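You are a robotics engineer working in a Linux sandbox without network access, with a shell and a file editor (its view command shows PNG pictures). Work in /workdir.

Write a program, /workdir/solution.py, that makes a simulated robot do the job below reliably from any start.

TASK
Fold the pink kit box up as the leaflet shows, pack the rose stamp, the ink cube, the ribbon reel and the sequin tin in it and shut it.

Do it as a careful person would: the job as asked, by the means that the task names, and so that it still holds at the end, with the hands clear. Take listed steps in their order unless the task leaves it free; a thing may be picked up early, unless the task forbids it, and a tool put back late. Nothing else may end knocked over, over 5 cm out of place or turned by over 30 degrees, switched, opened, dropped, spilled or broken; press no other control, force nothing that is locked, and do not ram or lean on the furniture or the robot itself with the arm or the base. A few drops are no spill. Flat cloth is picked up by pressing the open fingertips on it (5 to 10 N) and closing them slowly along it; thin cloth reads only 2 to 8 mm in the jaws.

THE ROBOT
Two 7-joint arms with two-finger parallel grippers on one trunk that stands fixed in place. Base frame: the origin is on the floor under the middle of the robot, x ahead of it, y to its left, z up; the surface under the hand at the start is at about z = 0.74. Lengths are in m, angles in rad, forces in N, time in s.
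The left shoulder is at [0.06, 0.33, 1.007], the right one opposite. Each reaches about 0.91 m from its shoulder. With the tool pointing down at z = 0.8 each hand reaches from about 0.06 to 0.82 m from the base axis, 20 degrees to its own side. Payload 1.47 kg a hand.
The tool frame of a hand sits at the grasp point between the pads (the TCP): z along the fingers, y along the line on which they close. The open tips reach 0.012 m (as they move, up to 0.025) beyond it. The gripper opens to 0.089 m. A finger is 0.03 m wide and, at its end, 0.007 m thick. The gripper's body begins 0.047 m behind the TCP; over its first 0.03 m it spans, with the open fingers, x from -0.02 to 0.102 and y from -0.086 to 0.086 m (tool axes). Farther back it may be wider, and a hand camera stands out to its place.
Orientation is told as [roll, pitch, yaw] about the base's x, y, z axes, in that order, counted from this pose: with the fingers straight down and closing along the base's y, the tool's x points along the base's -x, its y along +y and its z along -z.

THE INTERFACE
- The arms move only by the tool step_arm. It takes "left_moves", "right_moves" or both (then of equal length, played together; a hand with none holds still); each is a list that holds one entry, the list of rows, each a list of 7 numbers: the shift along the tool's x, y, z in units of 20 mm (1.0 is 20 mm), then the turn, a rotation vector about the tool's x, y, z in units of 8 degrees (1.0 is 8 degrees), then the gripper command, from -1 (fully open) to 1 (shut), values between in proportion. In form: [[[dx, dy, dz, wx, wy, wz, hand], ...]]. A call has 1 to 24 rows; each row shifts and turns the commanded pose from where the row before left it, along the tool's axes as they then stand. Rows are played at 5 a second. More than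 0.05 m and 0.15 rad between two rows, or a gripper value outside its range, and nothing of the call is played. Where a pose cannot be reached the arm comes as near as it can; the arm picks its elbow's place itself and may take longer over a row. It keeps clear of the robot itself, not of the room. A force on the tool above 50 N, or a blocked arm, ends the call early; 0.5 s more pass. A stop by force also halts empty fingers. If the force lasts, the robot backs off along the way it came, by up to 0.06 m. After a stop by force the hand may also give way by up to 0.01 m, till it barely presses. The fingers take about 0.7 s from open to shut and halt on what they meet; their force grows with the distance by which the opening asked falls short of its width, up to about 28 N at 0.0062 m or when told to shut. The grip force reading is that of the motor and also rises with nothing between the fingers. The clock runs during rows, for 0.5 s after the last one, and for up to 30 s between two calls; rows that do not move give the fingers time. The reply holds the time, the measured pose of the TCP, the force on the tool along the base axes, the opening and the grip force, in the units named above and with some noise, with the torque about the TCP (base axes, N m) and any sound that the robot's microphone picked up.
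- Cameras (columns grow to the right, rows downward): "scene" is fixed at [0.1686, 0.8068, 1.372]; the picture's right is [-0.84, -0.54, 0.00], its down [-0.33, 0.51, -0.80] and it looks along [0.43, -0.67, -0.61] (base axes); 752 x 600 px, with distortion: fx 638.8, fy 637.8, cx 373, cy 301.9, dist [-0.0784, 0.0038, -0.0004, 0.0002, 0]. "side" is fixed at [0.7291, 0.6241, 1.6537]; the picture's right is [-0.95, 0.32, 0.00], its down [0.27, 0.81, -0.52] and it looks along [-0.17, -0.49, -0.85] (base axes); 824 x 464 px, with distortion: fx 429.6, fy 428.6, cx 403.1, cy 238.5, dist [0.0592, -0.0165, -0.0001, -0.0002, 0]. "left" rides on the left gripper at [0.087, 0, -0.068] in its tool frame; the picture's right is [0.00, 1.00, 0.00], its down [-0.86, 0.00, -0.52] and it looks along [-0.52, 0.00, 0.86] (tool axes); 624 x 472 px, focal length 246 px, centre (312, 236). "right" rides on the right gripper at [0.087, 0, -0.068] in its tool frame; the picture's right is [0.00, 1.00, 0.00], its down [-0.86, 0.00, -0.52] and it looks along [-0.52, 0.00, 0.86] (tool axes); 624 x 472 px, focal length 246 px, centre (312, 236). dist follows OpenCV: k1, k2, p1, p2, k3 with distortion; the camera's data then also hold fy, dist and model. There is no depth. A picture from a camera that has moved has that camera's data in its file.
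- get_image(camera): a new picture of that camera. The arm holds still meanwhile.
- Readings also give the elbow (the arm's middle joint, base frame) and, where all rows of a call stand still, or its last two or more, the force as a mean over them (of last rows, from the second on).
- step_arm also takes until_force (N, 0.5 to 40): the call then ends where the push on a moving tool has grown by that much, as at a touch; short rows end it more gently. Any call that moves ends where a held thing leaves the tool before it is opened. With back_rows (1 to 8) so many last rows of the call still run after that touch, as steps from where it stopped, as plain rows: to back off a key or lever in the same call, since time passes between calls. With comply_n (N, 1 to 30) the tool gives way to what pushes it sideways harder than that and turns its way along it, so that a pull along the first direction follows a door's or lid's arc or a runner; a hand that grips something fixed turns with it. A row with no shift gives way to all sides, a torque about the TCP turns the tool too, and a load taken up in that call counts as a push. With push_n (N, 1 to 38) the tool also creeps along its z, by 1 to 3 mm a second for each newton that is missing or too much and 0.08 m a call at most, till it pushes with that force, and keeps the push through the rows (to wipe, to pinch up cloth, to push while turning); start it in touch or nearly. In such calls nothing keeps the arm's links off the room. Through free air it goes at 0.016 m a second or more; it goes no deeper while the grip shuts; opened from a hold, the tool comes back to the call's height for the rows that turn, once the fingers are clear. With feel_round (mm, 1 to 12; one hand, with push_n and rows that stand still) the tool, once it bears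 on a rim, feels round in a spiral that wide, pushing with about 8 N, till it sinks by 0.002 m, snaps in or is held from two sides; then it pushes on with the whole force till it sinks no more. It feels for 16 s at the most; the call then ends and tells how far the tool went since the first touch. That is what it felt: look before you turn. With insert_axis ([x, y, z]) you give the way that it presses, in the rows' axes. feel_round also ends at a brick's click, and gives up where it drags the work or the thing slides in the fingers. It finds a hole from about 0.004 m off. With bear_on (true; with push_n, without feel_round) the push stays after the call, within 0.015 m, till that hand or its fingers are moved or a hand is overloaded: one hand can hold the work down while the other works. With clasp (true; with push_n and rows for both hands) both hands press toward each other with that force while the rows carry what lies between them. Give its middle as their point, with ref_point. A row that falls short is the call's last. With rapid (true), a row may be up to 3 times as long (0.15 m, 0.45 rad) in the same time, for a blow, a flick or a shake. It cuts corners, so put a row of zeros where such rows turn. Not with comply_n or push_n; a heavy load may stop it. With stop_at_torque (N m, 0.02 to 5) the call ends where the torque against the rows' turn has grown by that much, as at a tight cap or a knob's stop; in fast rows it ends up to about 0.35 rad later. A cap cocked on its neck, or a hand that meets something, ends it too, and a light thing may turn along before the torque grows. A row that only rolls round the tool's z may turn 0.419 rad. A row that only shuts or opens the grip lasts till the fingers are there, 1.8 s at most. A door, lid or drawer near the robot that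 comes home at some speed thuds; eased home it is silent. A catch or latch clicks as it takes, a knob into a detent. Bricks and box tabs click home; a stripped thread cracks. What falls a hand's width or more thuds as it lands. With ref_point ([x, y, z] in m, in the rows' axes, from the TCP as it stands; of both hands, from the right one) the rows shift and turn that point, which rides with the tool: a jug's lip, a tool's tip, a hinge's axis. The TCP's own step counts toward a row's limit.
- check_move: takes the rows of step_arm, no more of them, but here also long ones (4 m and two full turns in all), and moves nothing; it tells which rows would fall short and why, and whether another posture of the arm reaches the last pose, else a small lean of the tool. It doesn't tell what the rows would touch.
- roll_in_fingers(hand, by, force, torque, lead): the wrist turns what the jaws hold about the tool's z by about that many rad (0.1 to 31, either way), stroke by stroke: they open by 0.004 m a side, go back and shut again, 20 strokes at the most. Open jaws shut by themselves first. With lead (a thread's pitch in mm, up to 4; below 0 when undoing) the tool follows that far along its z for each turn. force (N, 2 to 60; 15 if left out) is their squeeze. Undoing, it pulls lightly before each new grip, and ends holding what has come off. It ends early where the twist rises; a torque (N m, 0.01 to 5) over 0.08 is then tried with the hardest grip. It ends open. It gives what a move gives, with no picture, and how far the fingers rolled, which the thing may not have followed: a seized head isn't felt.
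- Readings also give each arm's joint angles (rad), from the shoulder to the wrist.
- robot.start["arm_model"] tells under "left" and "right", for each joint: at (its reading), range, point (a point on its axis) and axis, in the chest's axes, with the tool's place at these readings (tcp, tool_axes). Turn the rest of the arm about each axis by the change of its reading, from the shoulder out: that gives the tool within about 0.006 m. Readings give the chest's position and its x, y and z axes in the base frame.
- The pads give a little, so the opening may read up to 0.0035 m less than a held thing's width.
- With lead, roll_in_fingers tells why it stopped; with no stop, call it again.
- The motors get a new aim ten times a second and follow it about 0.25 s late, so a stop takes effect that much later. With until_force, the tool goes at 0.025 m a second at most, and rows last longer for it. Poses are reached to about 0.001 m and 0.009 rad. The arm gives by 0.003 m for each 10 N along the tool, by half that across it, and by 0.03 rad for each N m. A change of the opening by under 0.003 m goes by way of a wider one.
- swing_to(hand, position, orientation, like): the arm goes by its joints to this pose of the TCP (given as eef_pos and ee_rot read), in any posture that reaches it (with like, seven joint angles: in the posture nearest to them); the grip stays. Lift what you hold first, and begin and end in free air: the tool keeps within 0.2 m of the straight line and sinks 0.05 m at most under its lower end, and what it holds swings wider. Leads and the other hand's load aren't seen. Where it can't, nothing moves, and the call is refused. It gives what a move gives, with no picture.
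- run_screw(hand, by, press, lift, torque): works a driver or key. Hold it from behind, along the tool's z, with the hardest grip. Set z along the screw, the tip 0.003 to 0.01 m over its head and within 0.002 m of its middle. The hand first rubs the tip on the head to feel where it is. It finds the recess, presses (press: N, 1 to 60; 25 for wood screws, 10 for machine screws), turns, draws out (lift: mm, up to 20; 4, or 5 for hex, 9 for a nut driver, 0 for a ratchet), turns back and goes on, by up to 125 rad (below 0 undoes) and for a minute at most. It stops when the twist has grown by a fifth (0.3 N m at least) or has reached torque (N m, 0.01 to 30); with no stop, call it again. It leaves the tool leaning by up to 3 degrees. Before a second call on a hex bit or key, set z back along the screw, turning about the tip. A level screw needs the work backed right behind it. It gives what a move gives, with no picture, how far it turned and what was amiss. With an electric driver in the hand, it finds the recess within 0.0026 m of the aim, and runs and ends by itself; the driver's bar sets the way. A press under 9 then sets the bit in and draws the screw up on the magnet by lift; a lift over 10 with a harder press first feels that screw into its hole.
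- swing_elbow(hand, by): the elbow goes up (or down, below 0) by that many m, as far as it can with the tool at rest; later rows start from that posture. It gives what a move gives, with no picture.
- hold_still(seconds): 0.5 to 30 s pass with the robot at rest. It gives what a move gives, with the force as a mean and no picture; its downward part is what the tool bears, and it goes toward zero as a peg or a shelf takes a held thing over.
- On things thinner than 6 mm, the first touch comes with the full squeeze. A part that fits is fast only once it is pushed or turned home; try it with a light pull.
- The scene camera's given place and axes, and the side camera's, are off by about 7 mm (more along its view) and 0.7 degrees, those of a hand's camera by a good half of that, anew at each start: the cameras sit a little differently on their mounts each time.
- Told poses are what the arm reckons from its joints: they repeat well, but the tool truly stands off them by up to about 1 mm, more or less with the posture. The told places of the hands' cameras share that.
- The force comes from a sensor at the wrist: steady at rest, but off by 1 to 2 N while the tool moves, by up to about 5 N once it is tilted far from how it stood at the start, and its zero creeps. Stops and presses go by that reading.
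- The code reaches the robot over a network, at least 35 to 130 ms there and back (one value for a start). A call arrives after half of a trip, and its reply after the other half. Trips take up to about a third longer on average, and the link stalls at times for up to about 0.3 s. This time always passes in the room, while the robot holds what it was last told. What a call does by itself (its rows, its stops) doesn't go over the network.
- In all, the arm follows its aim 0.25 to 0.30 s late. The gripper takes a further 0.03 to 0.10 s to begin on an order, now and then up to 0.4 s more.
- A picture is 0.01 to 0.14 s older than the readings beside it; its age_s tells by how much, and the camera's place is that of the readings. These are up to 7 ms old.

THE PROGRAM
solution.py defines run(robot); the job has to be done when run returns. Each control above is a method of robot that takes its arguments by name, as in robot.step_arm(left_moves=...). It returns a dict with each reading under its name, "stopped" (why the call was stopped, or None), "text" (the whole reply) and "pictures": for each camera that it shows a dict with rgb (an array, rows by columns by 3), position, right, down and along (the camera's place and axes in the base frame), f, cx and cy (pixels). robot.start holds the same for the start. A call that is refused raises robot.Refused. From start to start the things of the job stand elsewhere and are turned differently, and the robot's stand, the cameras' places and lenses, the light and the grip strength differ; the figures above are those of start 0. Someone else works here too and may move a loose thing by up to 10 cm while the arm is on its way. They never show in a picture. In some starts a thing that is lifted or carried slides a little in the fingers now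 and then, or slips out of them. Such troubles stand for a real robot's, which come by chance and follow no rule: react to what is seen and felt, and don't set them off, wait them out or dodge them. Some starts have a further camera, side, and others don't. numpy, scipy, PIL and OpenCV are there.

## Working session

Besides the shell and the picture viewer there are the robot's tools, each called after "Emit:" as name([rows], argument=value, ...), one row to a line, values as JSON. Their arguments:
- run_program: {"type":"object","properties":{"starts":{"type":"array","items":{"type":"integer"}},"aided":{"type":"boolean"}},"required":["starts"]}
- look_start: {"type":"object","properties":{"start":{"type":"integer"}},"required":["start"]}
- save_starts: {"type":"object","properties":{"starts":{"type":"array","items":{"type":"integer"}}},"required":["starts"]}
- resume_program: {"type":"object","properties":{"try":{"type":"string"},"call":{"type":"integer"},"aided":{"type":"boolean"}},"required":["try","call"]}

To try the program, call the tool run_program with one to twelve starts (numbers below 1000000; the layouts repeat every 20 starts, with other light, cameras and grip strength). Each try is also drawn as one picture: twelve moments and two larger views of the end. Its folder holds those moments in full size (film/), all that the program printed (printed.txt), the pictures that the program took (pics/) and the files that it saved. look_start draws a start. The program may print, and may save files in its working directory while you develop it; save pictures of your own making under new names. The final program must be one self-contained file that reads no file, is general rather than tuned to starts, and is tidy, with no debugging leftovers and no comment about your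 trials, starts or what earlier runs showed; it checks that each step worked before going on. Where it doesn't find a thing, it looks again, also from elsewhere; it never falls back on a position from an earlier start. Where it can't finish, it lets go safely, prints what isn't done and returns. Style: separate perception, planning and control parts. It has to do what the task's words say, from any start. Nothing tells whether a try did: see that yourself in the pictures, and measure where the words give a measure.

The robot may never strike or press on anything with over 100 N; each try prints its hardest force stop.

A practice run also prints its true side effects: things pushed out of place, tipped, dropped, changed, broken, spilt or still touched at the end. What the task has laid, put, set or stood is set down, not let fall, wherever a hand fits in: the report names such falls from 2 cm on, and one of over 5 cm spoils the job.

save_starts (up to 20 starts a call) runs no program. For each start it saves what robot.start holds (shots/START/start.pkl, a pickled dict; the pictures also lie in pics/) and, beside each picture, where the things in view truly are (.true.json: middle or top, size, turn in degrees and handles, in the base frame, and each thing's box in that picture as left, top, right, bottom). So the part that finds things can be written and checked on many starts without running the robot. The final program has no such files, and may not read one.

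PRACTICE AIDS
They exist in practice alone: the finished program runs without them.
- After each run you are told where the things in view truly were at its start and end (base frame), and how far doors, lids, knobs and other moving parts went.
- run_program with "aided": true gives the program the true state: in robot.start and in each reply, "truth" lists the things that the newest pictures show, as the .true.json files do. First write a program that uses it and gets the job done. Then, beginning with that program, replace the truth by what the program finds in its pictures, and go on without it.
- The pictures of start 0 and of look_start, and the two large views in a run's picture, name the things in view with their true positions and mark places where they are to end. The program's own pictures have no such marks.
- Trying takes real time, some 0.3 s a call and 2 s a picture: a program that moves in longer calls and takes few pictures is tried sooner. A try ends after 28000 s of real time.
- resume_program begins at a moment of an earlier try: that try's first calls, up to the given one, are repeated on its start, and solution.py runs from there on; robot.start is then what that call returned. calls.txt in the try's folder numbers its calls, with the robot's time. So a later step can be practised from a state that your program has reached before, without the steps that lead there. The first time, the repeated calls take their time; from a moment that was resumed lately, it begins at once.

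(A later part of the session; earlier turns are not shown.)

```bash
cd /workdir && cat src/e_job.py
```

```text
class Eyes:
    """Takes the pictures."""

    def __init__(self, robot, arms):
        self.robot, self.arms = robot, arms
        self.gains = {camera: white_balance(picture) for camera, picture in robot.start["pictures"].items()}
        self.mounts = {camera: np.zeros(6) for camera in self.gains}

    def look(self, cameras=SIDES):
        hands = {hand: self.arms.pose(hand) for hand in SIDES}
        return [View(camera, self.robot.get_image(camera=camera)["pictures"][camera], self.gains[camera], self.mounts[camera], hands)
                for camera in cameras]


# =============================================================================
# Control: the job
# =============================================================================

TABLE_HEIGHT = 740.0
TRIES = 8
SURVEY = [(215, 100, 90), (215, 170, -30), (215, 170, -150)]
SWEEP = [(320, 230, -150), (320, 230, -30), (320, 230, 90)]


def require(condition, otherwise):
    if not condition:
        raise Trouble(otherwise)


class Job:
    """Each step checks its result and raises Trouble if it failed; it can then be called again."""

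    def __init__(self, robot):
        self.arms = Arms(robot)
        self.eyes = Eyes(robot, self.arms)
        self.scene = Scene()
        self.goal = self.holding = self.bending = None

    def steps(self):
        return [("find the box and the things", self.survey),
                ("bring the blank to the table's edge", self.place_blank),
                *[(f"fold the {name} up", partial(self.fold, name)) for name in ("far side", "near side")],
                *[(f"fold the {ACROSS[side]} {ALONG[station.end]} ear in", partial(self.fold_ear, station, side))
                  for station in (BACK_EARS, FRONT_EARS) for side in (station.end, -station.end)],
                ("raise the front wall", self.raise_front),
                ("roll the inner wall over and lock it", self.lock_front),
                *[(f"fold the lid's {name} in", partial(self.fold, name)) for name in ("far wing", "near wing", "flap")],
                ("raise the back wall", self.raise_back),
                *[(f"pack the {name}", partial(self.pack, name)) for name in KINDS],
                ("see all four things in the box", self.check_packed),
                ("shut the lid", self.shut)]

    # ---- moving and looking -------------------------------------------------

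    @property
    def hands(self):
        return {side * self.scene.frame.lid_side: hand for hand, side in SIDES.items()}

    def stroke(self, hand, poses, step, settle=0, pressing=0, **options):
        """Go through poses given in the box's frame, pressing down by so many newtons."""
        give = self.arms.give(hand, pressing)
        self.arms.go(hand, [shifted(self.scene.frame.pose(pose), give) for pose in poses], step, settle, **options)

    def travel(self, hand, pose, cruise=70, settle=2):
        """Take an empty hand up, over and down to a pose."""
        route = plan_route(self.scene, hand, self.arms.aim[hand], pose, cruise)
        slowing = [shifted(pose, 12 * Z)] * int(route[-1].tcp[2] > pose.tcp[2] + 20)
        self.arms.go(hand, route + slowing + [pose], settle=settle)

    def reach(self, hand, pose, settle=0):
        self.travel(hand, self.scene.frame.pose(pose), settle=settle)

    def travel_both(self, poses, cruise=70):
        """Move both hands, first the one that makes room for the other."""
        self.release()
        for hand in sorted(poses, key=lambda h: SIDES[h] * (self.arms.aim[h].tcp - poses[h].tcp)[1]):
            self.travel(hand, poses[hand], cruise)

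    def release(self):
        for hand in list(self.arms.unloaded):
            self.arms.lift(hand, self.scene.height + 100)
        self.holding = None

    def stand_back(self):
        self.travel_both({hand: lookout(self.scene.table.frame, hand) for hand in SIDES})

    def look_around(self, edge, places):
        views = []
        for place in places:
            self.arms.together({hand: wrist_turn(hand, self.arms.aim[hand], lookout(edge, hand, *place)) for hand in SIDES}, settle=3)
            views += self.eyes.look()
        return views

    def look_at_box(self):
        views = self.eyes.look()
        require(self.scene.track_box(views), "the box is not in sight")
        return views

    def search(self):
        """Find the box and the things anew, from all round."""
        self.stand_back()
        views = self.look_around(self.scene.table.frame, SWEEP)
        if self.scene.track_box(views) and self.bending:
            self.scene.measure(views, self.bending)
        for name in KINDS:
            if not self.scene.spot(views, name, 170):
                self.scene.spot(views, name)

    def let_go(self):
        """Open what pinches and take both hands off the work."""
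        arms = self.arms
        for hand in sorted(SIDES, key=lambda h: h in arms.unloaded):
            if hand not in arms.unloaded and 1 < arms.pose(hand).gap < 25:
                arms.grip(hand, 35)
            arms.lift(hand, TABLE_HEIGHT + 110)
        self.holding = None

    # ---- getting ready ------------------------------------------------------

    def survey(self):
        """Map the table, feel its height, and true the hands' cameras on the flat blank."""
        scene, arms = self.scene, self.arms
        views = self.eyes.look()
        edge = find_table_edge(views + self.eyes.look(["scene"]), TABLE_HEIGHT)
        for hand in SIDES:
            arms.swing(hand, lookout(edge, hand, 215, 190))
        views += self.look_around(edge, SURVEY + SWEEP)
        frame, _ = fit_box(views, search_box(views, scene.shape, TABLE_HEIGHT), scene.shape)
        hand = "right" if frame.lid_side > 0 else "left"
        arms.go(hand, [frame.pose(tip_pose([-30, -40, z], hand_axes(-Y), 0)) for z in (100, 20)], settle=2)
        require(arms.touch(hand, -35 * Z, 3), "the table is not felt")
        frame.origin[2] = tip_of(arms.pose(hand))[2] - CARD
        arms.lift(hand, frame.origin[2] + 100)
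        scene.frame, share = fit_box(views, frame, scene.shape, mounts=[self.eyes.mounts[hand] for hand in SIDES])
        require(share > 0.75, "the flat box is not in sight")
        for name in KINDS:
            require(scene.spot(views, name) or scene.spot(self.eyes.look(["scene"]), name), f"the {name} is not in sight")
        places = np.array([spot.place for spot in scene.things.values()])
        scene.table = Table(views, scene.height, scene.frame.to_base(scene.shape.surface(8)), places)
        self.goal = plan_work_place(scene)

    def place_blank(self):
        scene = self.scene
        for _ in range(8):
            self.travel_both({hand: lookout(scene.table.frame, hand, 230, 170) for hand in SIDES})
            views = self.look_at_box()
            for name in KINDS:
                scene.spot(views, name, 140)
            zone = room_needed(scene.frame, self.goal)
            if names := in_the_way(scene, zone):
                self.move_thing(names[0], lambda grasp: plan_aside(scene, grasp, zone))
            elif is_at(scene.frame, self.goal):
                return
            else:
                self.shove()
        raise Trouble("the blank does not come to its place")

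    def shove(self):
        """Slide the blank with the fingertips on the table, as they would ride up on the card from any higher."""
        paths = plan_shove(self.scene, self.hands, self.goal)
        self.travel_both({hand: shifted(path[0], 45 * Z) for hand, path in paths.items()}, 45)
        before = self.scene.frame
        self.look_at_box()
        if is_at(self.scene.frame, before):
            paths = plan_shove(self.scene, self.hands, self.goal)
            self.arms.together({hand: [shifted(path[0], 5 * Z)] for hand, path in paths.items()}, 10, 1)
            for hand, path in paths.items():
                self.arms.touch(hand, -10 * Z, 2.5, 1.0)
                level = self.arms.aim[hand].tcp[2] - path[0].tcp[2]
                paths[hand] = [shifted(pose, (level - 0.3) * Z) for pose in path]
            self.arms.together(paths)
            self.scene.frame = self.goal

    # ---- folding ------------------------------------------------------------

    def take_station(self, station):
        """Hold the box down with one hand and look at it with the other, which is returned."""
        worker, holder = self.hands[station.end], self.hands[-station.end]
        if self.holding != station.hold:
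            self.hover({worker: look_pose(station), holder: hold_pose(station, 75)})
            self.stroke(holder, [hold_pose(station, z) for z in (75, 19, 7)], FAST)
            self.arms.bear_down(holder, station.hold.force, 4)
            self.holding = station.hold
        self.inspect(station)
        return worker

    def hover(self, poses):
        """Bring both hands to poses in the box's frame, following the box if it is found elsewhere."""
        for _ in range(3):
            before = self.scene.frame
            aims = {hand: before.pose(pose) for hand, pose in poses.items()}
            self.travel_both(aims)
            if not self.scene.track_box(self.eyes.look()):
                self.stand_back()
                self.look_at_box()
                self.travel_both(aims)
            if is_at(self.scene.frame, before):
                return
        raise Trouble("the box does not stay in its place")

    def inspect(self, station):
        """Look at the box while it is held."""
        self.reach(self.hands[station.end], look_pose(station), settle=2)
        views = self.eyes.look()
        self.scene.follow_box(views)
        return views

    def get_under(self, hand, catch, stroke):
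        """Prise up the edge of a panel that lies flat on the table, let it down, and scoop it up from beneath."""
        def offset():
            return self.scene.frame.to_local(self.arms.pose(hand).tcp) - catch.at(0, 0).tcp

        self.reach(hand, catch.at(0, 8, 6))
        require(self.arms.touch(hand, -12 * Z, 3, 1.0) and abs(level := offset()[2]) < 2.4, "the table is not felt beside the card")
        self.stroke(hand, [catch.at(0, beyond, level - 1) for beyond in (5, -5)], 5)
        felt = (offset() @ catch.out) * catch.out
        self.stroke(hand, [shifted(pose, felt) for pose in catch.prise(level)], 10)
        self.stroke(hand, catch.let_down() + [stroke.at(0, 10, 4), stroke.at(0, 7, level + 0.5)], 15)
        self.stroke(hand, stroke.scoop(level + 0.5), 5)

    def check_angle(self, views, least):
        angle = self.scene.measure(views, self.bending)
        require(angle >= least, f"the {self.bending} is bent by only {angle:.0f} degrees")
        self.bending = None

    def fold(self, name):
        fold, angle = FOLDS[name], self.scene.angle(name)
        hand, self.bending = self.take_station(fold.station), name
        stroke = Stroke(name, fold.push_at, fold.station.camera)
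        if angle > 30:
            self.reach(hand, stroke.behind(angle - 20, 12))
        elif fold.catch_at is None:
            self.reach(hand, stroke.at(0, 10, 4), settle=2)
            self.stroke(hand, stroke.scoop(-6), 5)
        else:
            self.get_under(hand, Stroke(name, fold.catch_at, fold.station.camera), stroke)
        self.stroke(hand, stroke.push_over(angle - 15 if angle > 30 else 40, fold.bend), 10, 1)
        self.arms.wait(fold.seconds)
        self.stroke(hand, stroke.let_back(fold.bend), 12)
        self.scene.expect({name: fold.enough + 6})
        self.check_angle(self.inspect(fold.station), fold.enough)

    def fold_ear(self, station, side):
        hand, self.bending = self.take_station(station), f"{ACROSS[side]} {ALONG[station.end]} ear"
        start, push, back = ear_stroke(station.end, side)
        self.reach(hand, start)
        self.stroke(hand, push, 14, 4)
        self.stroke(hand, back, 25)
        self.scene.expect({self.bending: 85})
        self.check_angle(self.inspect(station), 72)

    def raise_front(self):
        """Push the front wall upright by its far end; it sinks back halfway."""
        hand, self.bending = self.take_station(FRONT), "front wall"
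        if self.scene.angle("front wall") < 30:
            stroke = Stroke("inner wall", 0, X)
            self.get_under(hand, stroke, stroke)
            self.stroke(hand, [behind_front(*state) for state in FRONT_UP], 5, 1, until_force=25)
            self.stroke(hand, [behind_front(*state) for state in FRONT_BACK], 12)
            self.scene.expect({"front wall": 43, "wall top": 2, "inner wall": 8})
        self.check_angle(self.inspect(FRONT), 30)

    def lock_front(self):
        """Roll the inner wall over the ears, sweep its tabs along the floor to their slots, and press them in till they click."""
        arms, hand = self.arms, self.take_station(FRONT)
        if not arms.clicks:
            self.reach(hand, rolling(*ROLL_FROM[0]))
            self.stroke(hand, [rolling(*ROLL_FROM[1])], 20)
            for state in ROLL:
                self.stroke(hand, [rolling(*state)], 7)
                require(arms.force(hand)[2] < 28, "the inner wall jams on the ears")
            self.scene.expect({"front wall": 90, "wall top": 90, "inner wall": 90})
        for slant in (-6, -8, -10, -14):
            if not arms.clicks:
                self.stroke(hand, [ASTRIDE_FRONT], 8)
                self.stroke(hand, [sweeping(20, 41), sweeping(0, 37), sweeping(slant, 36)], 1.5, 3)
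                self.stroke(hand, [ASTRIDE_FRONT], 2, 2)
                self.stroke(hand, [shifted(ASTRIDE_FRONT, 55 * Z), OVER_FRONT], 15, 2)
                arms.touch(hand, -28 * Z, 25, 1.5)
                self.stroke(hand, [OVER_FRONT, shifted(ASTRIDE_FRONT, 55 * Z)], 8, 2)
        require(arms.clicks, "the tabs did not click")
        self.scene.firm = ("near side", "far side", "front wall", "wall top")
        self.scene.expect({name: 89 for name in ("near side", "far side", "near front ear", "far front ear")})

    def raise_back(self):
        """Lift the lid by its flap till the back wall is upright, and let it sink back as far as it will."""
        scene, hand, self.bending = self.scene, self.take_station(BACK), "back wall"
        wall, flap = scene.angle("back wall"), scene.angle("flap")
        self.reach(hand, on_flap(wall, flap, 40, 60))
        self.stroke(hand, [on_flap(wall, flap, 40)], 15)
        require(0.8 < self.arms.grip(hand, 0) < 8, "the flap is not in the jaws")
        self.stroke(hand, [on_flap(a, flap) for a in np.linspace(wall, 92, 10)], 15, 1)
        self.arms.wait(10)
        self.stroke(hand, [on_flap(a, flap) for a in (80, 70, 60, 50)], 15)
        self.arms.grip(hand, 50)
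        self.stroke(hand, [on_flap(50, flap, 50, 75)], FAST)
        scene.expect({"back wall": 37, "flap": 40})
        self.stand_back()
        self.check_angle(self.look_at_box(), 28)

    # ---- packing ------------------------------------------------------------

    def approach(self, name):
        """Bring the open hand over a thing till a close look confirms where it stands; returns the grasp."""
        scene, period = self.scene, 360 / (KINDS[name].symmetry or 1)
        for _ in range(4):
            grasp = plan_grasp(scene, name)
            poses = {hand: lookout(scene.table.frame, hand) for hand in SIDES}
            poses[grasp.hand] = shifted(grasp.at(grasp.spot, grasp.width + Grasp.SLACK), 45 * Z)
            self.travel_both(poses, 50)
            require(scene.spot(self.eyes.look([grasp.hand]), name, 140), f"the {name} is not where it was")
            place, turned = scene.things[name].place, wrap(scene.things[name].yaw - grasp.spot.yaw, period)
            if np.linalg.norm(place - grasp.spot.place) < 8 and abs(turned) < 8:
                spot = Spot(place, grasp.spot.yaw + turned)
                return Grasp(name, grasp.hand, grasp.at(spot, grasp.width), spot)
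        raise Trouble(f"the {name} does not stay in its place")

    def move_thing(self, name, choose_spot):
        """Pick a thing up, carry it low and set it down on the spot chosen for the grasp."""
        scene, arms, grasp = self.scene, self.arms, self.approach(name)
        hand, spot = grasp.hand, choose_spot(grasp)
        around = grasp.at(grasp.spot, grasp.width + Grasp.SLACK)
        arms.go(hand, [shifted(around, 28 * Z)], 10)
        arms.go(hand, [around], 5, until_force=6)
        try:
            require(abs(arms.grip(hand, 0) - grasp.width) < 5, f"the {name} is not in the jaws")
            self.carry(grasp, spot)
            if scene.fits_inside(name, spot):
                self.look_at_box()
                spot = choose_spot(grasp)
                self.carry(grasp, spot)
            scene.things[name] = spot
        finally:
            self.set_down(grasp)
        arms.lift(hand, scene.height + 85)
        require(scene.spot(self.eyes.look([hand]), name, 100), f"the {name} is not where it was put")

    def carry(self, grasp, spot):
        route = plan_route(self.scene, grasp.hand, self.arms.aim[grasp.hand], grasp.at(spot, 0), 24, grasp)
        self.arms.go(grasp.hand, route, 22, 2, carrying=True)

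    def set_down(self, grasp):
        """Lower what the hand holds till it stands, then open the jaws a little."""
        arms, hand = self.arms, grasp.hand
        if abs(arms.pose(hand).gap - grasp.width) < 5 and (height := arms.aim[hand].tcp[2] - grasp.pose.tcp[2]) > 2:
            if height < 14 or not arms.touch(hand, (12 - height) * Z, 4, 5.0):
                arms.touch(hand, -18 * Z, 3.5, 1.5)
        arms.grip(hand, min(arms.pose(hand).gap + 8, OPEN))

    def pack(self, name):
        """Where the hand cannot get into the box with the grasp it has, the thing is first set down nearer."""
        scene = self.scene

        def choose_spot(within, grasp):
            return plan_slot(scene, grasp, within) or plan_aside(scene, grasp, scene.frame.to_base(scene.shape.surface(15)))

        for within in (14, np.inf):
            if not scene.fits_inside(name, scene.things[name]):
                self.move_thing(name, partial(choose_spot, within))
        require(scene.fits_inside(name, scene.things[name]), "it is not inside the box")

    def look_into_box(self):
        self.travel_both({self.hands[1]: lookout(self.scene.table.frame, self.hands[1]),
                          self.hands[-1]: self.scene.frame.pose(tip_pose([-70, -20, 130], hand_axes(X), OPEN))})
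        return self.look_at_box()

    def check_packed(self):
        for name in KINDS:
            self.pack(name)
        views = self.look_into_box()
        for name in KINDS:
            require(self.scene.spot(views, name, 100) and self.scene.fits_inside(name, self.scene.things[name]), f"the {name} is not in it")

    # ---- shutting -----------------------------------------------------------

    def shut(self):
        """One hand brings the lid over; the other keeps the box from sliding, tucks the flap in and presses the lid home."""
        scene, arms, front, back = self.scene, self.arms, self.hands[-1], self.hands[1]
        self.hover({front: at_front(-140, 70, 35), back: on_lid(*UNDER_LID[0])})
        gently, self.bending = partial(self.stroke, until_force=18), "lid"
        gently(front, [at_front(y, 40, 35) for y in (-110, -92)], 15)
        self.stroke(back, [on_lid(*state) for state in UNDER_LID], 25)
        scene.expect({"back wall": 60, "lid": 35})
        gently(back, [on_lid(*state) for state in LID_OVER], 15)
        self.stroke(front, [at_front(-125, 45, 35), at_front(-125, 85)], FAST)
        gently(front, tuck_stroke(), 5)
        for angle, y in ((15, -66), (10, -77)):
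            poses = {back: lid_ajar(angle), front: at_front(y, 63)}
            arms.together({hand: between(arms.aim[hand], scene.frame.pose(pose), 4) for hand, pose in poses.items()})
        self.stroke(front, [at_front(-100, 66), at_front(-100, 100)], 15)
        gently(back, [lid_ajar(5), lid_ajar(1)], 4)
        gently(front, [at_front(-66, 70, 4), at_front(-66, 62, 4)], 15)
        arms.bear_down(front, 10, 6)
        self.stroke(back, [on_lid(90, 89, 94, 12)], 4)
        arms.wait(10)
        self.stroke(back, [on_lid(88, 90, 84, 12, OPEN, 10)], 6)
        arms.lift(back, scene.height + 120)
        scene.expect({"back wall": 89, "lid": 91, "flap": 90, "near wing": 90, "far wing": 90, "near back ear": 90, "far back ear": 90})
        self.travel_both({back: lookout(scene.table.frame, back), front: scene.frame.pose(at_front(-170, 60, 35)._replace(gap=OPEN))})
        arms.wait(5)
        self.check_angle(self.look_at_box(), 88)
        self.stand_back()


def accomplish(job, what, step, failures):
    """Try a step a few times, letting go and looking round after each failure; tells whether it worked."""
    for attempt in range(TRIES):
        try:
            if attempt and job.scene.table:
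                job.search()
            step()
            return True
        except failures as failure:
            print(f"Could not {what}: {failure}")
            with suppress(*failures):
                job.let_go()
    return False


def run(robot):
    job = Job(robot)
    steps = job.steps()
    for number, (what, step) in enumerate(steps):
        if not accomplish(job, what, step, (Trouble, robot.Refused)):
            print("Not done: " + "; ".join(what for what, _ in steps[number:]) + ".")
            return
    print("The box is folded, packed and shut.")
```

```bash
cd /workdir && cat src/c3_plan.py src/d_arms.py
```

```text
# =============================================================================
# Planning: ways through the room, grasps and places (base frame)
# =============================================================================

def roll_of(hand, pose):
    """How far the wrist has turned the camera from the arm's own heading."""
    return wrap(heading(pose.axes[:, 0]) - heading(pose.tcp - shoulder(hand)))


def reachable(hand, pose):
    return abs(roll_of(hand, pose)) < 145 and min(spare_reach(hand, shifted(pose, z * Z)) for z in (0, 80)) > 8


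def clearance(pose, points):
    """About how far the hand is from the nearest of the points, up to 30 mm."""
    local = (points - pose.tcp) @ pose.axes
    local = local[np.abs(local[:, :2]).max(axis=1) < 150, None]
    low, high = hand_boxes(pose.gap).swapaxes(0, 1)
    return np.maximum(low - local, local - high).max(axis=-1).min(initial=30)


def lift_needed(pose, points, margin, load=()):
    """How far the hand and its load must rise to be above all the points by the margin."""
    local = (points[np.abs(points - pose.tcp)[:, :2].max(axis=1) < 170] - pose.tcp) @ pose.axes
    low, high = np.array([*hand_boxes(pose.gap), *load]).swapaxes(0, 1)
    enter, leave = crossing(local[:, None], -Z @ pose.axes, low - margin, high + margin)
    return leave[enter < leave].max(initial=0)


def lookout(edge, hand, y=320, z=230, camera=90):
    """A pose over the hand's own half of the table."""
    side = SIDES[hand]
    return edge.pose(tip_pose([100, side * y, z], hand_axes(turn(Z, side * camera) @ X), OPEN))


def wrist_turn(hand, start, end):
    """Poses, a row apart, that turn the hand from one attitude to another the way round that its wrist allows."""
    middle = between(start, end, 2)[0]
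    rolls = [roll_of(hand, start), roll_of(hand, end)]
    if np.ptp(rolls) > 150:
        middle = middle._replace(axes=hand_axes(turn(Z, heading(middle.tcp - shoulder(hand)) + np.mean(rolls)) @ X))
    return subdivide(start, [middle, end], np.inf)


def plan_route(scene, hand, start, end, cruise, held=None):
    """Poses from straight over start to straight over end. A held thing goes round what is high, so as to stay low."""
    points, load = (scene.obstacles(but=held.name), [held.load]) if held else (scene.obstacles(), [])
    turning = wrist_turn(hand, start, end)

    def route(vias, turn_first):
        corners = np.array([start.tcp, *map(scene.frame.to_base, vias), end.tcp]) * (X + Y)
        lengths = np.r_[0, np.cumsum(np.linalg.norm(np.diff(corners, axis=0), axis=1))]
        more = int(lengths[-1] / 22)
        poses = [start] + (turning + [end] * more if turn_first else [start] * more + turning)
        heights = np.linspace(tip_of(start)[2], tip_of(end)[2], len(poses)).clip(scene.height + cruise)
        places = np.transpose([np.interp(np.linspace(0, lengths[-1], len(poses)), lengths, c) for c in corners.T])
        poses = [pose._replace(tcp=place + (z + pose.tcp[2] - tip_of(pose)[2]) * Z) for pose, place, z in zip(poses, places, heights)]
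        lifts = ndimage.maximum_filter1d([lift_needed(pose, points, 13, load) for pose in poses], 3)
        return [shifted(pose, lift * Z) for pose, lift in zip(poses, lifts)]

    def crowding(path):
        return sum(max(0, 10 - clearance(pose, scene.table.tall)) + max(0, 5 - spare_reach(hand, pose)) for pose in path)

    def cost(path):
        return crowding(path) + sum(1 + bool(held) * (tip_of(pose)[2] - scene.height) ** 2 / 1000 for pose in path)

    straight = route([], True)
    if not held and not crowding(straight):
        return straight
    (ax, ay, _), (bx, by, _) = scene.frame.to_local([start.tcp, end.tcp])
    ways = [[], [(ax, by, 0)], [(bx, ay, 0)]] + [[(x, ay, 0), (x, by, 0)] for x in (150, 175)]
    return min((route(vias, first) for vias in ways for first in (True, False)), key=cost)


class Grasp:
    """A way to hold a thing: the hand's pose, with the pads on it, while it stands at a spot."""

    SLACK = 22.0

    def __init__(self, name, hand, pose, spot):
        self.name, self.hand, self.pose, self.spot, self.width = name, hand, pose, spot, pose.gap
        body = body_of(name, spot)
        local = (np.vstack([body, body - KINDS[name].size * Z / 2]) - pose.tcp) @ pose.axes
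        self.load = local.min(axis=0), local.max(axis=0)

    def at(self, spot, gap):
        """The hand's pose while the thing stands at another spot."""
        spin = turn(Z, spot.yaw - self.spot.yaw)
        return Pose(spot.place + spin @ (self.pose.tcp - self.spot.place), spin @ self.pose.axes, gap)


def plan_grasp(scene, name):
    """The grasp within reach that is most upright and has room for the hand."""
    kind, spot = KINDS[name], scene.things[name]
    hand = "left" if spot.place[1] > 0 else "right"
    points = np.vstack([scene.obstacles(but=name), scene.table.tall])
    options = []
    for angle, tilt in product(range(0, 360, 90 if kind.symmetry else 15), range(-40, 41, 5)):
        axes = turn(Z, spot.yaw + angle) @ hand_axes(X, tilt)
        pose = tip_pose(spot.place + (5 + FINGER_HALF_WIDTH * abs(sin(tilt))) * Z, axes, kind.size[0 if angle % 180 else 1])
        if reachable(hand, pose):
            room = clearance(pose._replace(gap=pose.gap + Grasp.SLACK), points)
            options.append((abs(tilt) + 0.04 * abs(heading(axes[:, 0])) + 0.5 * pose.gap + 3 * max(0, 14 - room), room, pose))
    if not options or (best := min(options, key=lambda option: option[0]))[1] < -3:
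        raise Trouble(f"the hand cannot get at the {name}")
    return Grasp(name, hand, best[2], spot)


def plan_slot(scene, grasp, within):
    """The free spot in the box, within so many mm of the thing's own corner, where the hand can set it down; or None."""
    kind, frame, points = KINDS[grasp.name], scene.frame, scene.obstacles(but=grasp.name)
    square = frame.yaw + (0 if kind.symmetry else grasp.spot.yaw - heading(grasp.pose.axes[:, 0]))
    places = grid((-48, -48), (49, 49), 3.0, CARD).reshape(-1, 3)
    distances = np.linalg.norm(places[:, :2] - kind.corner, axis=1)
    options = []
    for yaw in square + np.arange(0, 360, 360 / (kind.symmetry or 4)):
        pose = grasp.at(Spot(frame.to_base([*kind.corner, CARD]), yaw), grasp.width)
        if reachable(grasp.hand, pose):
            toward_other_arm = max(0, SIDES[grasp.hand] * pose.axes[1, 2])
            awkward = 0.06 * abs(roll_of(grasp.hand, pose)) + 30 * toward_other_arm
            options += [(distance + awkward, Spot(frame.to_base(place), yaw))
                        for place, distance in zip(places, distances) if distance < within]
    for margin, (_, spot) in product((5, 2), sorted(options, key=lambda option: option[0])):
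        if scene.fits_inside(grasp.name, spot, 4) and not lift_needed(grasp.at(spot, grasp.width), points, margin, [grasp.load]):
            return spot
    return None


def plan_aside(scene, grasp, zone):
    """The nearest roomy spot on the table, off the zone, that an upright hand reaches."""
    points = np.vstack([scene.obstacles(but=grasp.name), scene.table.tall])
    places = scene.table.roomy
    places = places[(distance_in_plan(places, zone) > 35 + KINDS[grasp.name].size[0] * 0.7) & (distance_in_plan(places, points) > 60)]
    for place in places[np.argsort(np.linalg.norm(places - grasp.spot.place, axis=1))]:
        spot = grasp.spot._replace(place=place)
        pose, upright = grasp.at(spot, OPEN), Pose(place + 15 * X, hand_axes(X), OPEN)
        if reachable(grasp.hand, pose) and reachable(grasp.hand, upright) and clearance(pose, points) > 10:
            return spot
    raise Trouble(f"there is no free place for the {grasp.name}")


# =============================================================================
# Planning: bringing the blank to the table's edge, where its near panels overhang
# =============================================================================

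FROM_EDGE = 95.0
WORK_ZONE = np.array([(-136, -200), (-40, -255), (40, -255), (180, -165), (180, 165), (130, 300), (65, 360), (-136, 360)], float)


def shove_frames(frame, goal, count):
    """The blank's frames on its way to the goal, as it turns about its middle."""
    middle, frames = 80 * Y, []
    for t in np.linspace(0, 1, count):
        step = Frame(0 * Z, frame.yaw + t * (goal.yaw - frame.yaw), frame.lid_side)
        step.origin = (1 - t) * frame.to_base(middle) + t * goal.to_base(middle) - step.to_base(middle)
        frames.append(step)
    return frames


def room_needed(frame, goal):
    """Points on the table that the blank passes over or the hands need for folding it."""
    flat = Shape({})
    swept = [step.to_base(flat.surface(15)) for step in shove_frames(frame, goal, 10)]
    return np.vstack([*swept, goal.to_base(flat.place("floor", fill(WORK_ZONE, 12)))])


def in_the_way(scene, zone):
    return [name for name, spot in scene.things.items() if distance_in_plan(body_of(name, spot), zone).min() < 22]


def plan_work_place(scene):
    """The place at the table's edge, between the arms, that is nearest and has the fewest things in the way."""
    edge, frame = scene.table.frame, scene.frame
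    goals = [Frame(edge.to_base([FROM_EDGE, -y * frame.lid_side, 0]), edge.yaw, frame.lid_side) for y in range(10, 81, 10)]
    return min(goals, key=lambda goal: (len(in_the_way(scene, room_needed(frame, goal))), np.linalg.norm(goal.origin - frame.origin)))


def is_at(frame, goal):
    ends = np.array([-60 * Y, 280 * Y])
    return (np.abs(goal.to_local(frame.to_base(ends)) - ends) < (8, 12, 1)).all()


def plan_shove(scene, hands, goal):
    """For each hand the path of its shut fingers, in that notch of the blank's end which takes the push."""
    frames = shove_frames(scene.frame, goal, 20)
    points = grid((-110, -160), (111, 321), 43.5, 0.0).reshape(-1, 3)
    sliding = unit((frames[10].to_base(points) - frames[9].to_base(points)) @ frames[10].axes)
    (across, along, _), moment = sliding.mean(axis=0), np.cross(points, sliding).mean(axis=0)[2]

    def weaker_push(sides):
        pushes = np.linalg.solve([[1, 1], [155, -300]], [across, moment - along * 85 * sides[0 if along > 0 else 1]])
        return min(-pushes * sides)

    def in_notch(end, side, lean, off=0.0):
        axes = hand_axes(end * Y, -lean)
        face = -side * FINGER_END * axes[:, 1] * np.sign(axes[0, 1])
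        face[2] = -abs(face[2])
        return tip_pose([(80.5 + off) * side, (313 if end > 0 else -160) + off * end, 0.6], axes, 0, face)

    def strain(end, side, lean):
        pose = frames[0].pose(in_notch(end, side, lean, 7))
        short = max(0, 12 - spare_reach(hands[end], shifted(pose, 60 * Z)))
        return lean + 20 * short + max(0, 5 - clearance(pose, scene.table.tall))

    paths = {}
    for end, side in zip((-1, 1), max(product((1, -1), repeat=2), key=weaker_push)):
        pose = partial(in_notch, end, side, min(range(0, 41, 4), key=partial(strain, end, side)))
        paths[hands[end]] = ([frames[0].pose(pose(off)) for off in (7, 3)] + [step.pose(pose()) for step in frames]
                             + [goal.pose(pose(off)) for off in (0, 0, 7)])
    return paths


# =============================================================================
# Planning: the strokes that fold the card (box frame)
#
# An end is -1 for the hand at the front wall and 1 for the hand at the lid.
# Card springs back by nearly half, so each crease is bent well past its angle.
# =============================================================================

Hold = namedtuple("Hold", "x y gap lean force")
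Station = namedtuple("Station", "end hold x y camera")  # the working hand, the other's hold, and where to look from
Fold = namedtuple("Fold", "station catch_at push_at bend seconds enough")

FOLDS = {
    "far side": Fold(Station(-1, Hold(-25, 65, OPEN, 18, 32), 50, -110, -Y), -10, -62, 158, 20, 80),
    "near side": Fold(Station(-1, Hold(10, 65, 55, 18, 30), -50, -110, -Y), None, -62, 154, 20, 80),
    "far wing": Fold(Station(1, Hold(-25, 162, OPEN, 22, 32), 45, 320, Y), 232, 276, 158, 15, 87),
    "near wing": Fold(Station(1, Hold(5, 162, 50, 22, 30), -45, 320, Y), None, 276, 158, 15, 87),
    "flap": Fold(Station(1, Hold(0, 175, 60, 25, 32), 0, 340, X), 0, 0, 114, 0, 42),
}
BACK_EARS = Station(1, Hold(0, -150, OPEN, 10, 25), 0, 90, Y)
FRONT_EARS = Station(-1, Hold(0, 55, 60, 22, 32), 0, -110, -Y)
FRONT = FRONT_EARS._replace(y=-150, camera=X)
BACK = Station(1, Hold(0, -56, 50, 20, 20), 0, 340, X)


def hold_pose(station, height):
    hold, end = station.hold, -station.end
    axes = hand_axes(end * Y, 0, end * hold.lean)
    return tip_pose([hold.x, hold.y, height], axes, hold.gap, 13 * axes[:, 0])


def look_pose(station, height=110):
    return tip_pose([station.x, station.y, height], hand_axes(station.camera), OPEN)


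class Stroke:
    """Poses that lay the lower edge of one open finger's pad against a panel as it turns about its crease."""

    def __init__(self, name, along, camera):
        panel = PANELS[name]
        self.out = panel.out
        self.crease = panel.hinge * (X + Y) + along * np.abs(np.cross(panel.out, Z))
        self.length = ((panel.outline - panel.hinge[:2]) @ panel.out[:2]).max()
        self.axes = hand_axes(camera, *(4 * panel.out[:2]))

    def at(self, angle, beyond, lift=0.0, gap=OPEN):
        pad = self.axes[:, 1] * np.sign(self.axes[:, 1] @ self.out) * gap / 2
        point = self.crease + (self.length + beyond) * (self.out * cos(angle) + Z * sin(angle)) + lift * Z
        return tip_pose(point, self.axes, gap, pad)

    def prise(self, level):
        """Press the pad on the flat panel's cut edge and take it up by friction, so far that it stays off the table."""
        return [shifted(self.at(a, 0, level - (a == 0)), -11 * (self.out * cos(a - 15) + 0.4 * Z * max(0, sin(a - 15))))
                for a in (0, 0, 10, 20, 30, 38)]

    def let_down(self):
        return [self.at(a, 12) for a in (24, 18, 11, 5)]

    def scoop(self, level):
        """Slide the fingertip under the edge and start it upward."""
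        return [self.at(0, 6, level), self.at(0, -9, level)] + [self.at(a, -9, min(level, 0) * (1 - a / 45)) for a in (10, 20, 30)]

    def behind(self, angle, beyond):
        """Behind the rising panel, the jaws narrowing to keep off the hand that holds."""
        return self.at(angle, beyond, gap=np.interp(angle, [45, 100], [OPEN, 45]))

    def push_over(self, start, bend):
        return [self.behind(a, -9) for a in np.linspace(start, bend, 12)]

    def let_back(self, bend):
        return [self.behind(bend - back, beyond) for back, beyond in ((20, -9), (40, -2), (56, 12))]


def ear_stroke(end, side):
    """The poses before, for and after pushing an ear in; the other finger backs its side wall."""
    out, inward = end * Y, -side * X

    def at(angle, radius=46):
        gap = radius * sin(max(angle, 90)) + np.interp(angle, [120, 158], [14, 3])
        point = vec(84 * side, 101 * end, 10) + radius * (out * cos(angle) + inward * sin(angle))
        return tip_pose(point - inward * gap / 2, hand_axes(out), gap)

    return shifted(at(0), -38 * inward), [at(a) for a in np.linspace(0, 158, 12)], [at(a) for a in (135, 110, 85, 60)]


def rising(end, angle):
    """The way along a panel that has turned up by this angle at one end of the floor."""
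    return vec(0, end * cos(angle), sin(angle))


def behind_front(wall, slope, out=26, gap=45):
    """The outer pad's lower edge behind the inner wall, which stands at this slope on the front wall at its angle."""
    axes = hand_axes(X, 0, -np.clip(90 - slope, 0, 30))
    point = PANELS["front wall"].hinge + 58 * rising(-1, wall) + out * rising(-1, slope) + CARD / 2 * rising(-1, slope - 90)
    return tip_pose(point, axes, gap, axes[:, 1] * gap / 2)


FRONT_UP = [(0, 45, 38, 60), (15, 50, 30), (40, 68), (65, 88), (92, 112)]
FRONT_BACK = [(65, 80), (42, 58), (42, 58, 75)]


def rolling(wall, top, inner, lean, lag, out, off=3.5):
    """One finger behind the front wall and the other's tip on the inner wall, for these three crease angles."""
    axes, slope = hand_axes(X, 0, -lean), wall + top + inner
    point = 51 * rising(-1, wall) + 7 * rising(-1, wall + top) + out * rising(-1, slope) + off * rising(-1, slope - 90)
    closing, normal = -axes[:, 1], rising(-1, wall - lag + 90)
    gap = np.clip((point @ normal + 2.5) / (closing @ normal) - FINGER_END / 2, 0, OPEN)
    return tip_pose(PANELS["front wall"].hinge + point, axes, gap, closing * (gap + FINGER_END) / 2)


# While the wall presses the ears down, the fingertip slides toward the crease: pushed inward, the wall would clamp the sides.
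ROLL_FROM = [(38, 0, 7, 45, 0, 70, 30), (38, 0, 7, 45, 0, 28, 14)]
ROLL = [(70, 6, 14, 45, 3, 28), (92, 14, 16, 45, 5, 30), (90, 40, 18, 45, 5, 32), (88, 62, 18, 45, 4, 30), (86, 82, 18, 45, 2, 26),
        (86, 98, 20, 40, 0, 22), (90, 100, 30, 30, -2, 24), (90, 97, 45, 15, -3, 30), (90, 97, 52, 0, -3, 36)]


def sweeping(slant, out):
    """The outer pad on the wall's top edge and the inner fingertip low on the inner wall, which hangs at this slant."""
    axes = hand_axes(X, 0, 12)
    closing, point = -axes[:, 1], 10 * Y + out * rising(1, slant - 90)
    gap = point @ closing
    return tip_pose(vec(0, -90.5, 52.5) + point, axes, gap, closing * gap / 2)


ASTRIDE_FRONT = sweeping(16, 38)._replace(gap=48)
OVER_FRONT = tip_pose([0, -84, 64], hand_axes(X), 0)


def on_flap(wall, flap, gap=0, out=20):
    """The jaws round the lid's flap, for this angle of the back wall; the flap straightens as the wall rises."""
    slope = wall + np.interp(wall, [0, 90], [flap, 22])
    point = PANELS["back wall"].hinge + 219.3 * rising(1, wall) + out * rising(1, slope)
    return tip_pose(point, turn(X, slope - 90) @ hand_axes(X, -20), gap)


def on_lid(wall, lid, out, lean, gap=OPEN, off=0):
    """One fingertip on the lid's outside; with the jaws open, the other is behind the back wall."""
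    axes, slope = hand_axes(X, 0, lean), wall + lid
    point = PANELS["back wall"].hinge + 51 * rising(1, wall) + out * rising(1, slope) + (CARD / 2 + off) * rising(1, slope - 90)
    return tip_pose(point, axes, gap, axes[:, 1] * (gap + FINGER_END) / 2)


def lid_ajar(angle):
    return on_lid(88, 92 - angle, 91, angle + 9.5)


UNDER_LID = [(37, 0, 290, 45, 0), (25, 0, 250, 55, 0), (20, 0, 200, 62, 0), (24, 0, 155, 65, 0)]
LID_OVER = [(40, 0, 155, 65, 0), (55, 8, 150, 58, 0), (75, 12, 140, 50, 0), (88, 18, 125, 45, 40), (89, 35, 100, 38),
            (89, 48, 86, 34), (89, 60, 86, 31), (88, 70, 86, 29.5), (88, 70, 91, 29.5)]


def at_front(y, z, lean=10):
    """The shut fingers of the front hand, with the edge that faces the box at this place."""
    axes = hand_axes(-Y, 0, -lean)
    return tip_pose([0, y, z], axes, 0, -FINGER_HALF_WIDTH * axes[:, 0])


def tuck_stroke():
    """Turn the flap of the lid, which stands ajar, down and in over the front wall."""
    return [at_front(-64 - 43 * cos(a), 110 - 43 * sin(a) - np.interp(a, [20, 90], [13, 4])) for a in (20, 35, 50, 65, 78, 90)]


# =============================================================================
# Control: the arms
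# =============================================================================

TOOL_DOWN = np.diag([-1.0, 1.0, -1.0])
FAST = 35.0  # mm a row


class Arms:
    """Moves the hands through absolute poses in the base frame."""

    def __init__(self, robot):
        self.robot = robot
        self.reading = robot.start
        self.aim = {hand: self.pose(hand) for hand in SIDES}
        self.unloaded = {}
        self.clicks = 0

    def pose(self, hand):
        axes = Rotation.from_euler("xyz", self.reading[hand + "_ee_rot"]).as_matrix() @ TOOL_DOWN
        gap = float(np.clip(1000 * self.reading[hand + "_finger_gap"], 0, OPEN))
        return Pose(1000 * np.array(self.reading[hand + "_eef_pos"]), axes, gap)

    def force(self, hand):
        return np.array(self.reading[hand + "_wrist_force"])

    def _note(self, reading):
        self.reading = reading
        self.clicks += reading["text"].count("click")

    def _rows(self, hand, path):
        """The rows that lead from the hand's aim through a path of near poses."""
        rows = []
        for last, pose in zip([self.aim[hand]] + path, path):
            grip = np.clip(1 - 2 * pose.gap / OPEN, -1, 1)
            rows.append(np.r_[last.axes.T @ (pose.tcp - last.tcp) / 20, twist_between(last, pose) / 8, grip].tolist())
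        return rows

    def play(self, paths, carrying=False, **options):
        """Play equally long paths, one for each hand; returns why it was stopped, or None."""
        while length := len(next(iter(paths.values()))):
            count = length % 24 or 24
            moves = {hand + "_moves": [self._rows(hand, path[:count])] for hand, path in paths.items()}
            self._note(self.robot.step_arm(**moves, **options))
            stopped = self.reading["stopped"]
            if row := re.search(r"row (\d+)", stopped or ""):
                count = int(np.clip(int(row[1]), 1, count))
            if "out of reach" in self.reading["text"]:
                stopped = stopped or "a pose was out of reach"
            for hand, path in paths.items():
                self.aim[hand] = self.pose(hand)._replace(gap=path[count - 1].gap) if stopped else path[count - 1]
            if stopped and (carrying or "left the tool" not in stopped):
                return stopped
            # Card that slides off a finger also counts as a thing leaving the tool: catch up and go on.
            paths = {hand: (between(self.aim[hand], path[count - 1], 3) if stopped else []) + path[count:]
                     for hand, path in paths.items()}
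        return None

    def move(self, hand, poses, step=FAST, settle=0, **options):
        """Go through the poses and rest for some rows; returns why it was stopped, or None."""
        return self.play({hand: subdivide(self.aim[hand], poses, step) + [poses[-1]] * settle}, **options)

    def go(self, hand, poses, step=FAST, settle=0, **options):
        """A move that has to arrive."""
        self.together({hand: poses}, step, settle, **options)

    def together(self, poses, step=FAST, settle=0, **options):
        """Take each hand through its poses, all at once; they have to arrive."""
        paths = {hand: subdivide(self.aim[hand], poses[hand], step) for hand in poses}
        rows = max(map(len, paths.values())) + settle
        stopped = self.play({hand: path + path[-1:] * (rows - len(path)) for hand, path in paths.items()}, **options)
        if stopped:
            raise Trouble(stopped)

    def wait(self, seconds):
        if seconds:
            self._note(self.robot.hold_still(seconds=seconds))

    def touch(self, hand, by, force, step=2.0):
        """Shift until the push has grown by force; tells whether it did."""
        return self.move(hand, [shifted(self.aim[hand], by)], step, until_force=force) is not None

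    def grip(self, hand, gap):
        self.move(hand, [self.aim[hand]._replace(gap=gap)], settle=2)
        return self.pose(hand).gap

    def give(self, hand, force):
        """How far past its place the hand must aim to press down with this force; a loaded wrist also gives outward."""
        outward = unit((self.aim[hand].tcp - shoulder(hand)) * (X + Y))
        return -force * (0.4 * Z + 0.25 * outward)

    def bear_down(self, hand, force, air):
        """Come down through air mm, press without dragging, and keep the push while the other hand works."""
        zero = self.force(hand)
        near = shifted(self.aim[hand], -air * Z)
        self.go(hand, [near, shifted(near, self.give(hand, force))], 3.0)
        for _ in range(3):
            drag = (self.force(hand) - zero) * (X + Y)
            self.move(hand, [shifted(self.aim[hand], 0.8 * drag)], 2.0, 2, push_n=force, bear_on=True,
                      insert_axis=(near.axes.T @ -Z).tolist())
            if np.linalg.norm((self.force(hand) - zero)[:2]) < 2.0:
                break
        self.unloaded[hand] = near

    def lift(self, hand, height):
        """Raise the fingertips to this z at least, first easing off any push."""
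        poses = [self.unloaded.pop(hand)] if hand in self.unloaded else []
        start = (poses or [self.aim[hand]])[0]
        if height > tip_of(start)[2] + 1:
            path = subdivide(self.aim[hand], poses + [shifted(start, 4 * Z)], 5.0) if poses else []
            self.go(hand, path + [shifted(start, (height - tip_of(start)[2]) * Z)], settle=1)
            self.aim[hand] = self.pose(hand)._replace(gap=start.gap)

    def swing(self, hand, pose):
        """Go through free air into the posture with the elbow up."""
        side = SIDES[hand]
        wrist = pose.tcp - 250 * pose.axes[:, 2] - shoulder(hand)
        inward = -side * heading(wrist)
        roll = wrap(inward + side * heading(pose.axes[:, 0]))
        stretch = (np.linalg.norm(wrist[:2]) - 400) / 200
        like = [np.radians(inward), 0.1 + 0.6 * stretch, 0, 2.1 - 0.8 * stretch, 0, 1.0, np.radians(roll)]
        self._note(self.robot.swing_to(
            hand=hand, position=(pose.tcp / 1000).tolist(), like=[float(q) for q in like],
            orientation=Rotation.from_matrix(pose.axes @ TOOL_DOWN).as_euler("xyz").tolist()))
        if self.reading["stopped"]:
            self.aim[hand] = self.pose(hand)._replace(gap=self.aim[hand].gap)
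            raise Trouble(self.reading["stopped"])
        self.aim[hand] = pose._replace(gap=self.aim[hand].gap)
```

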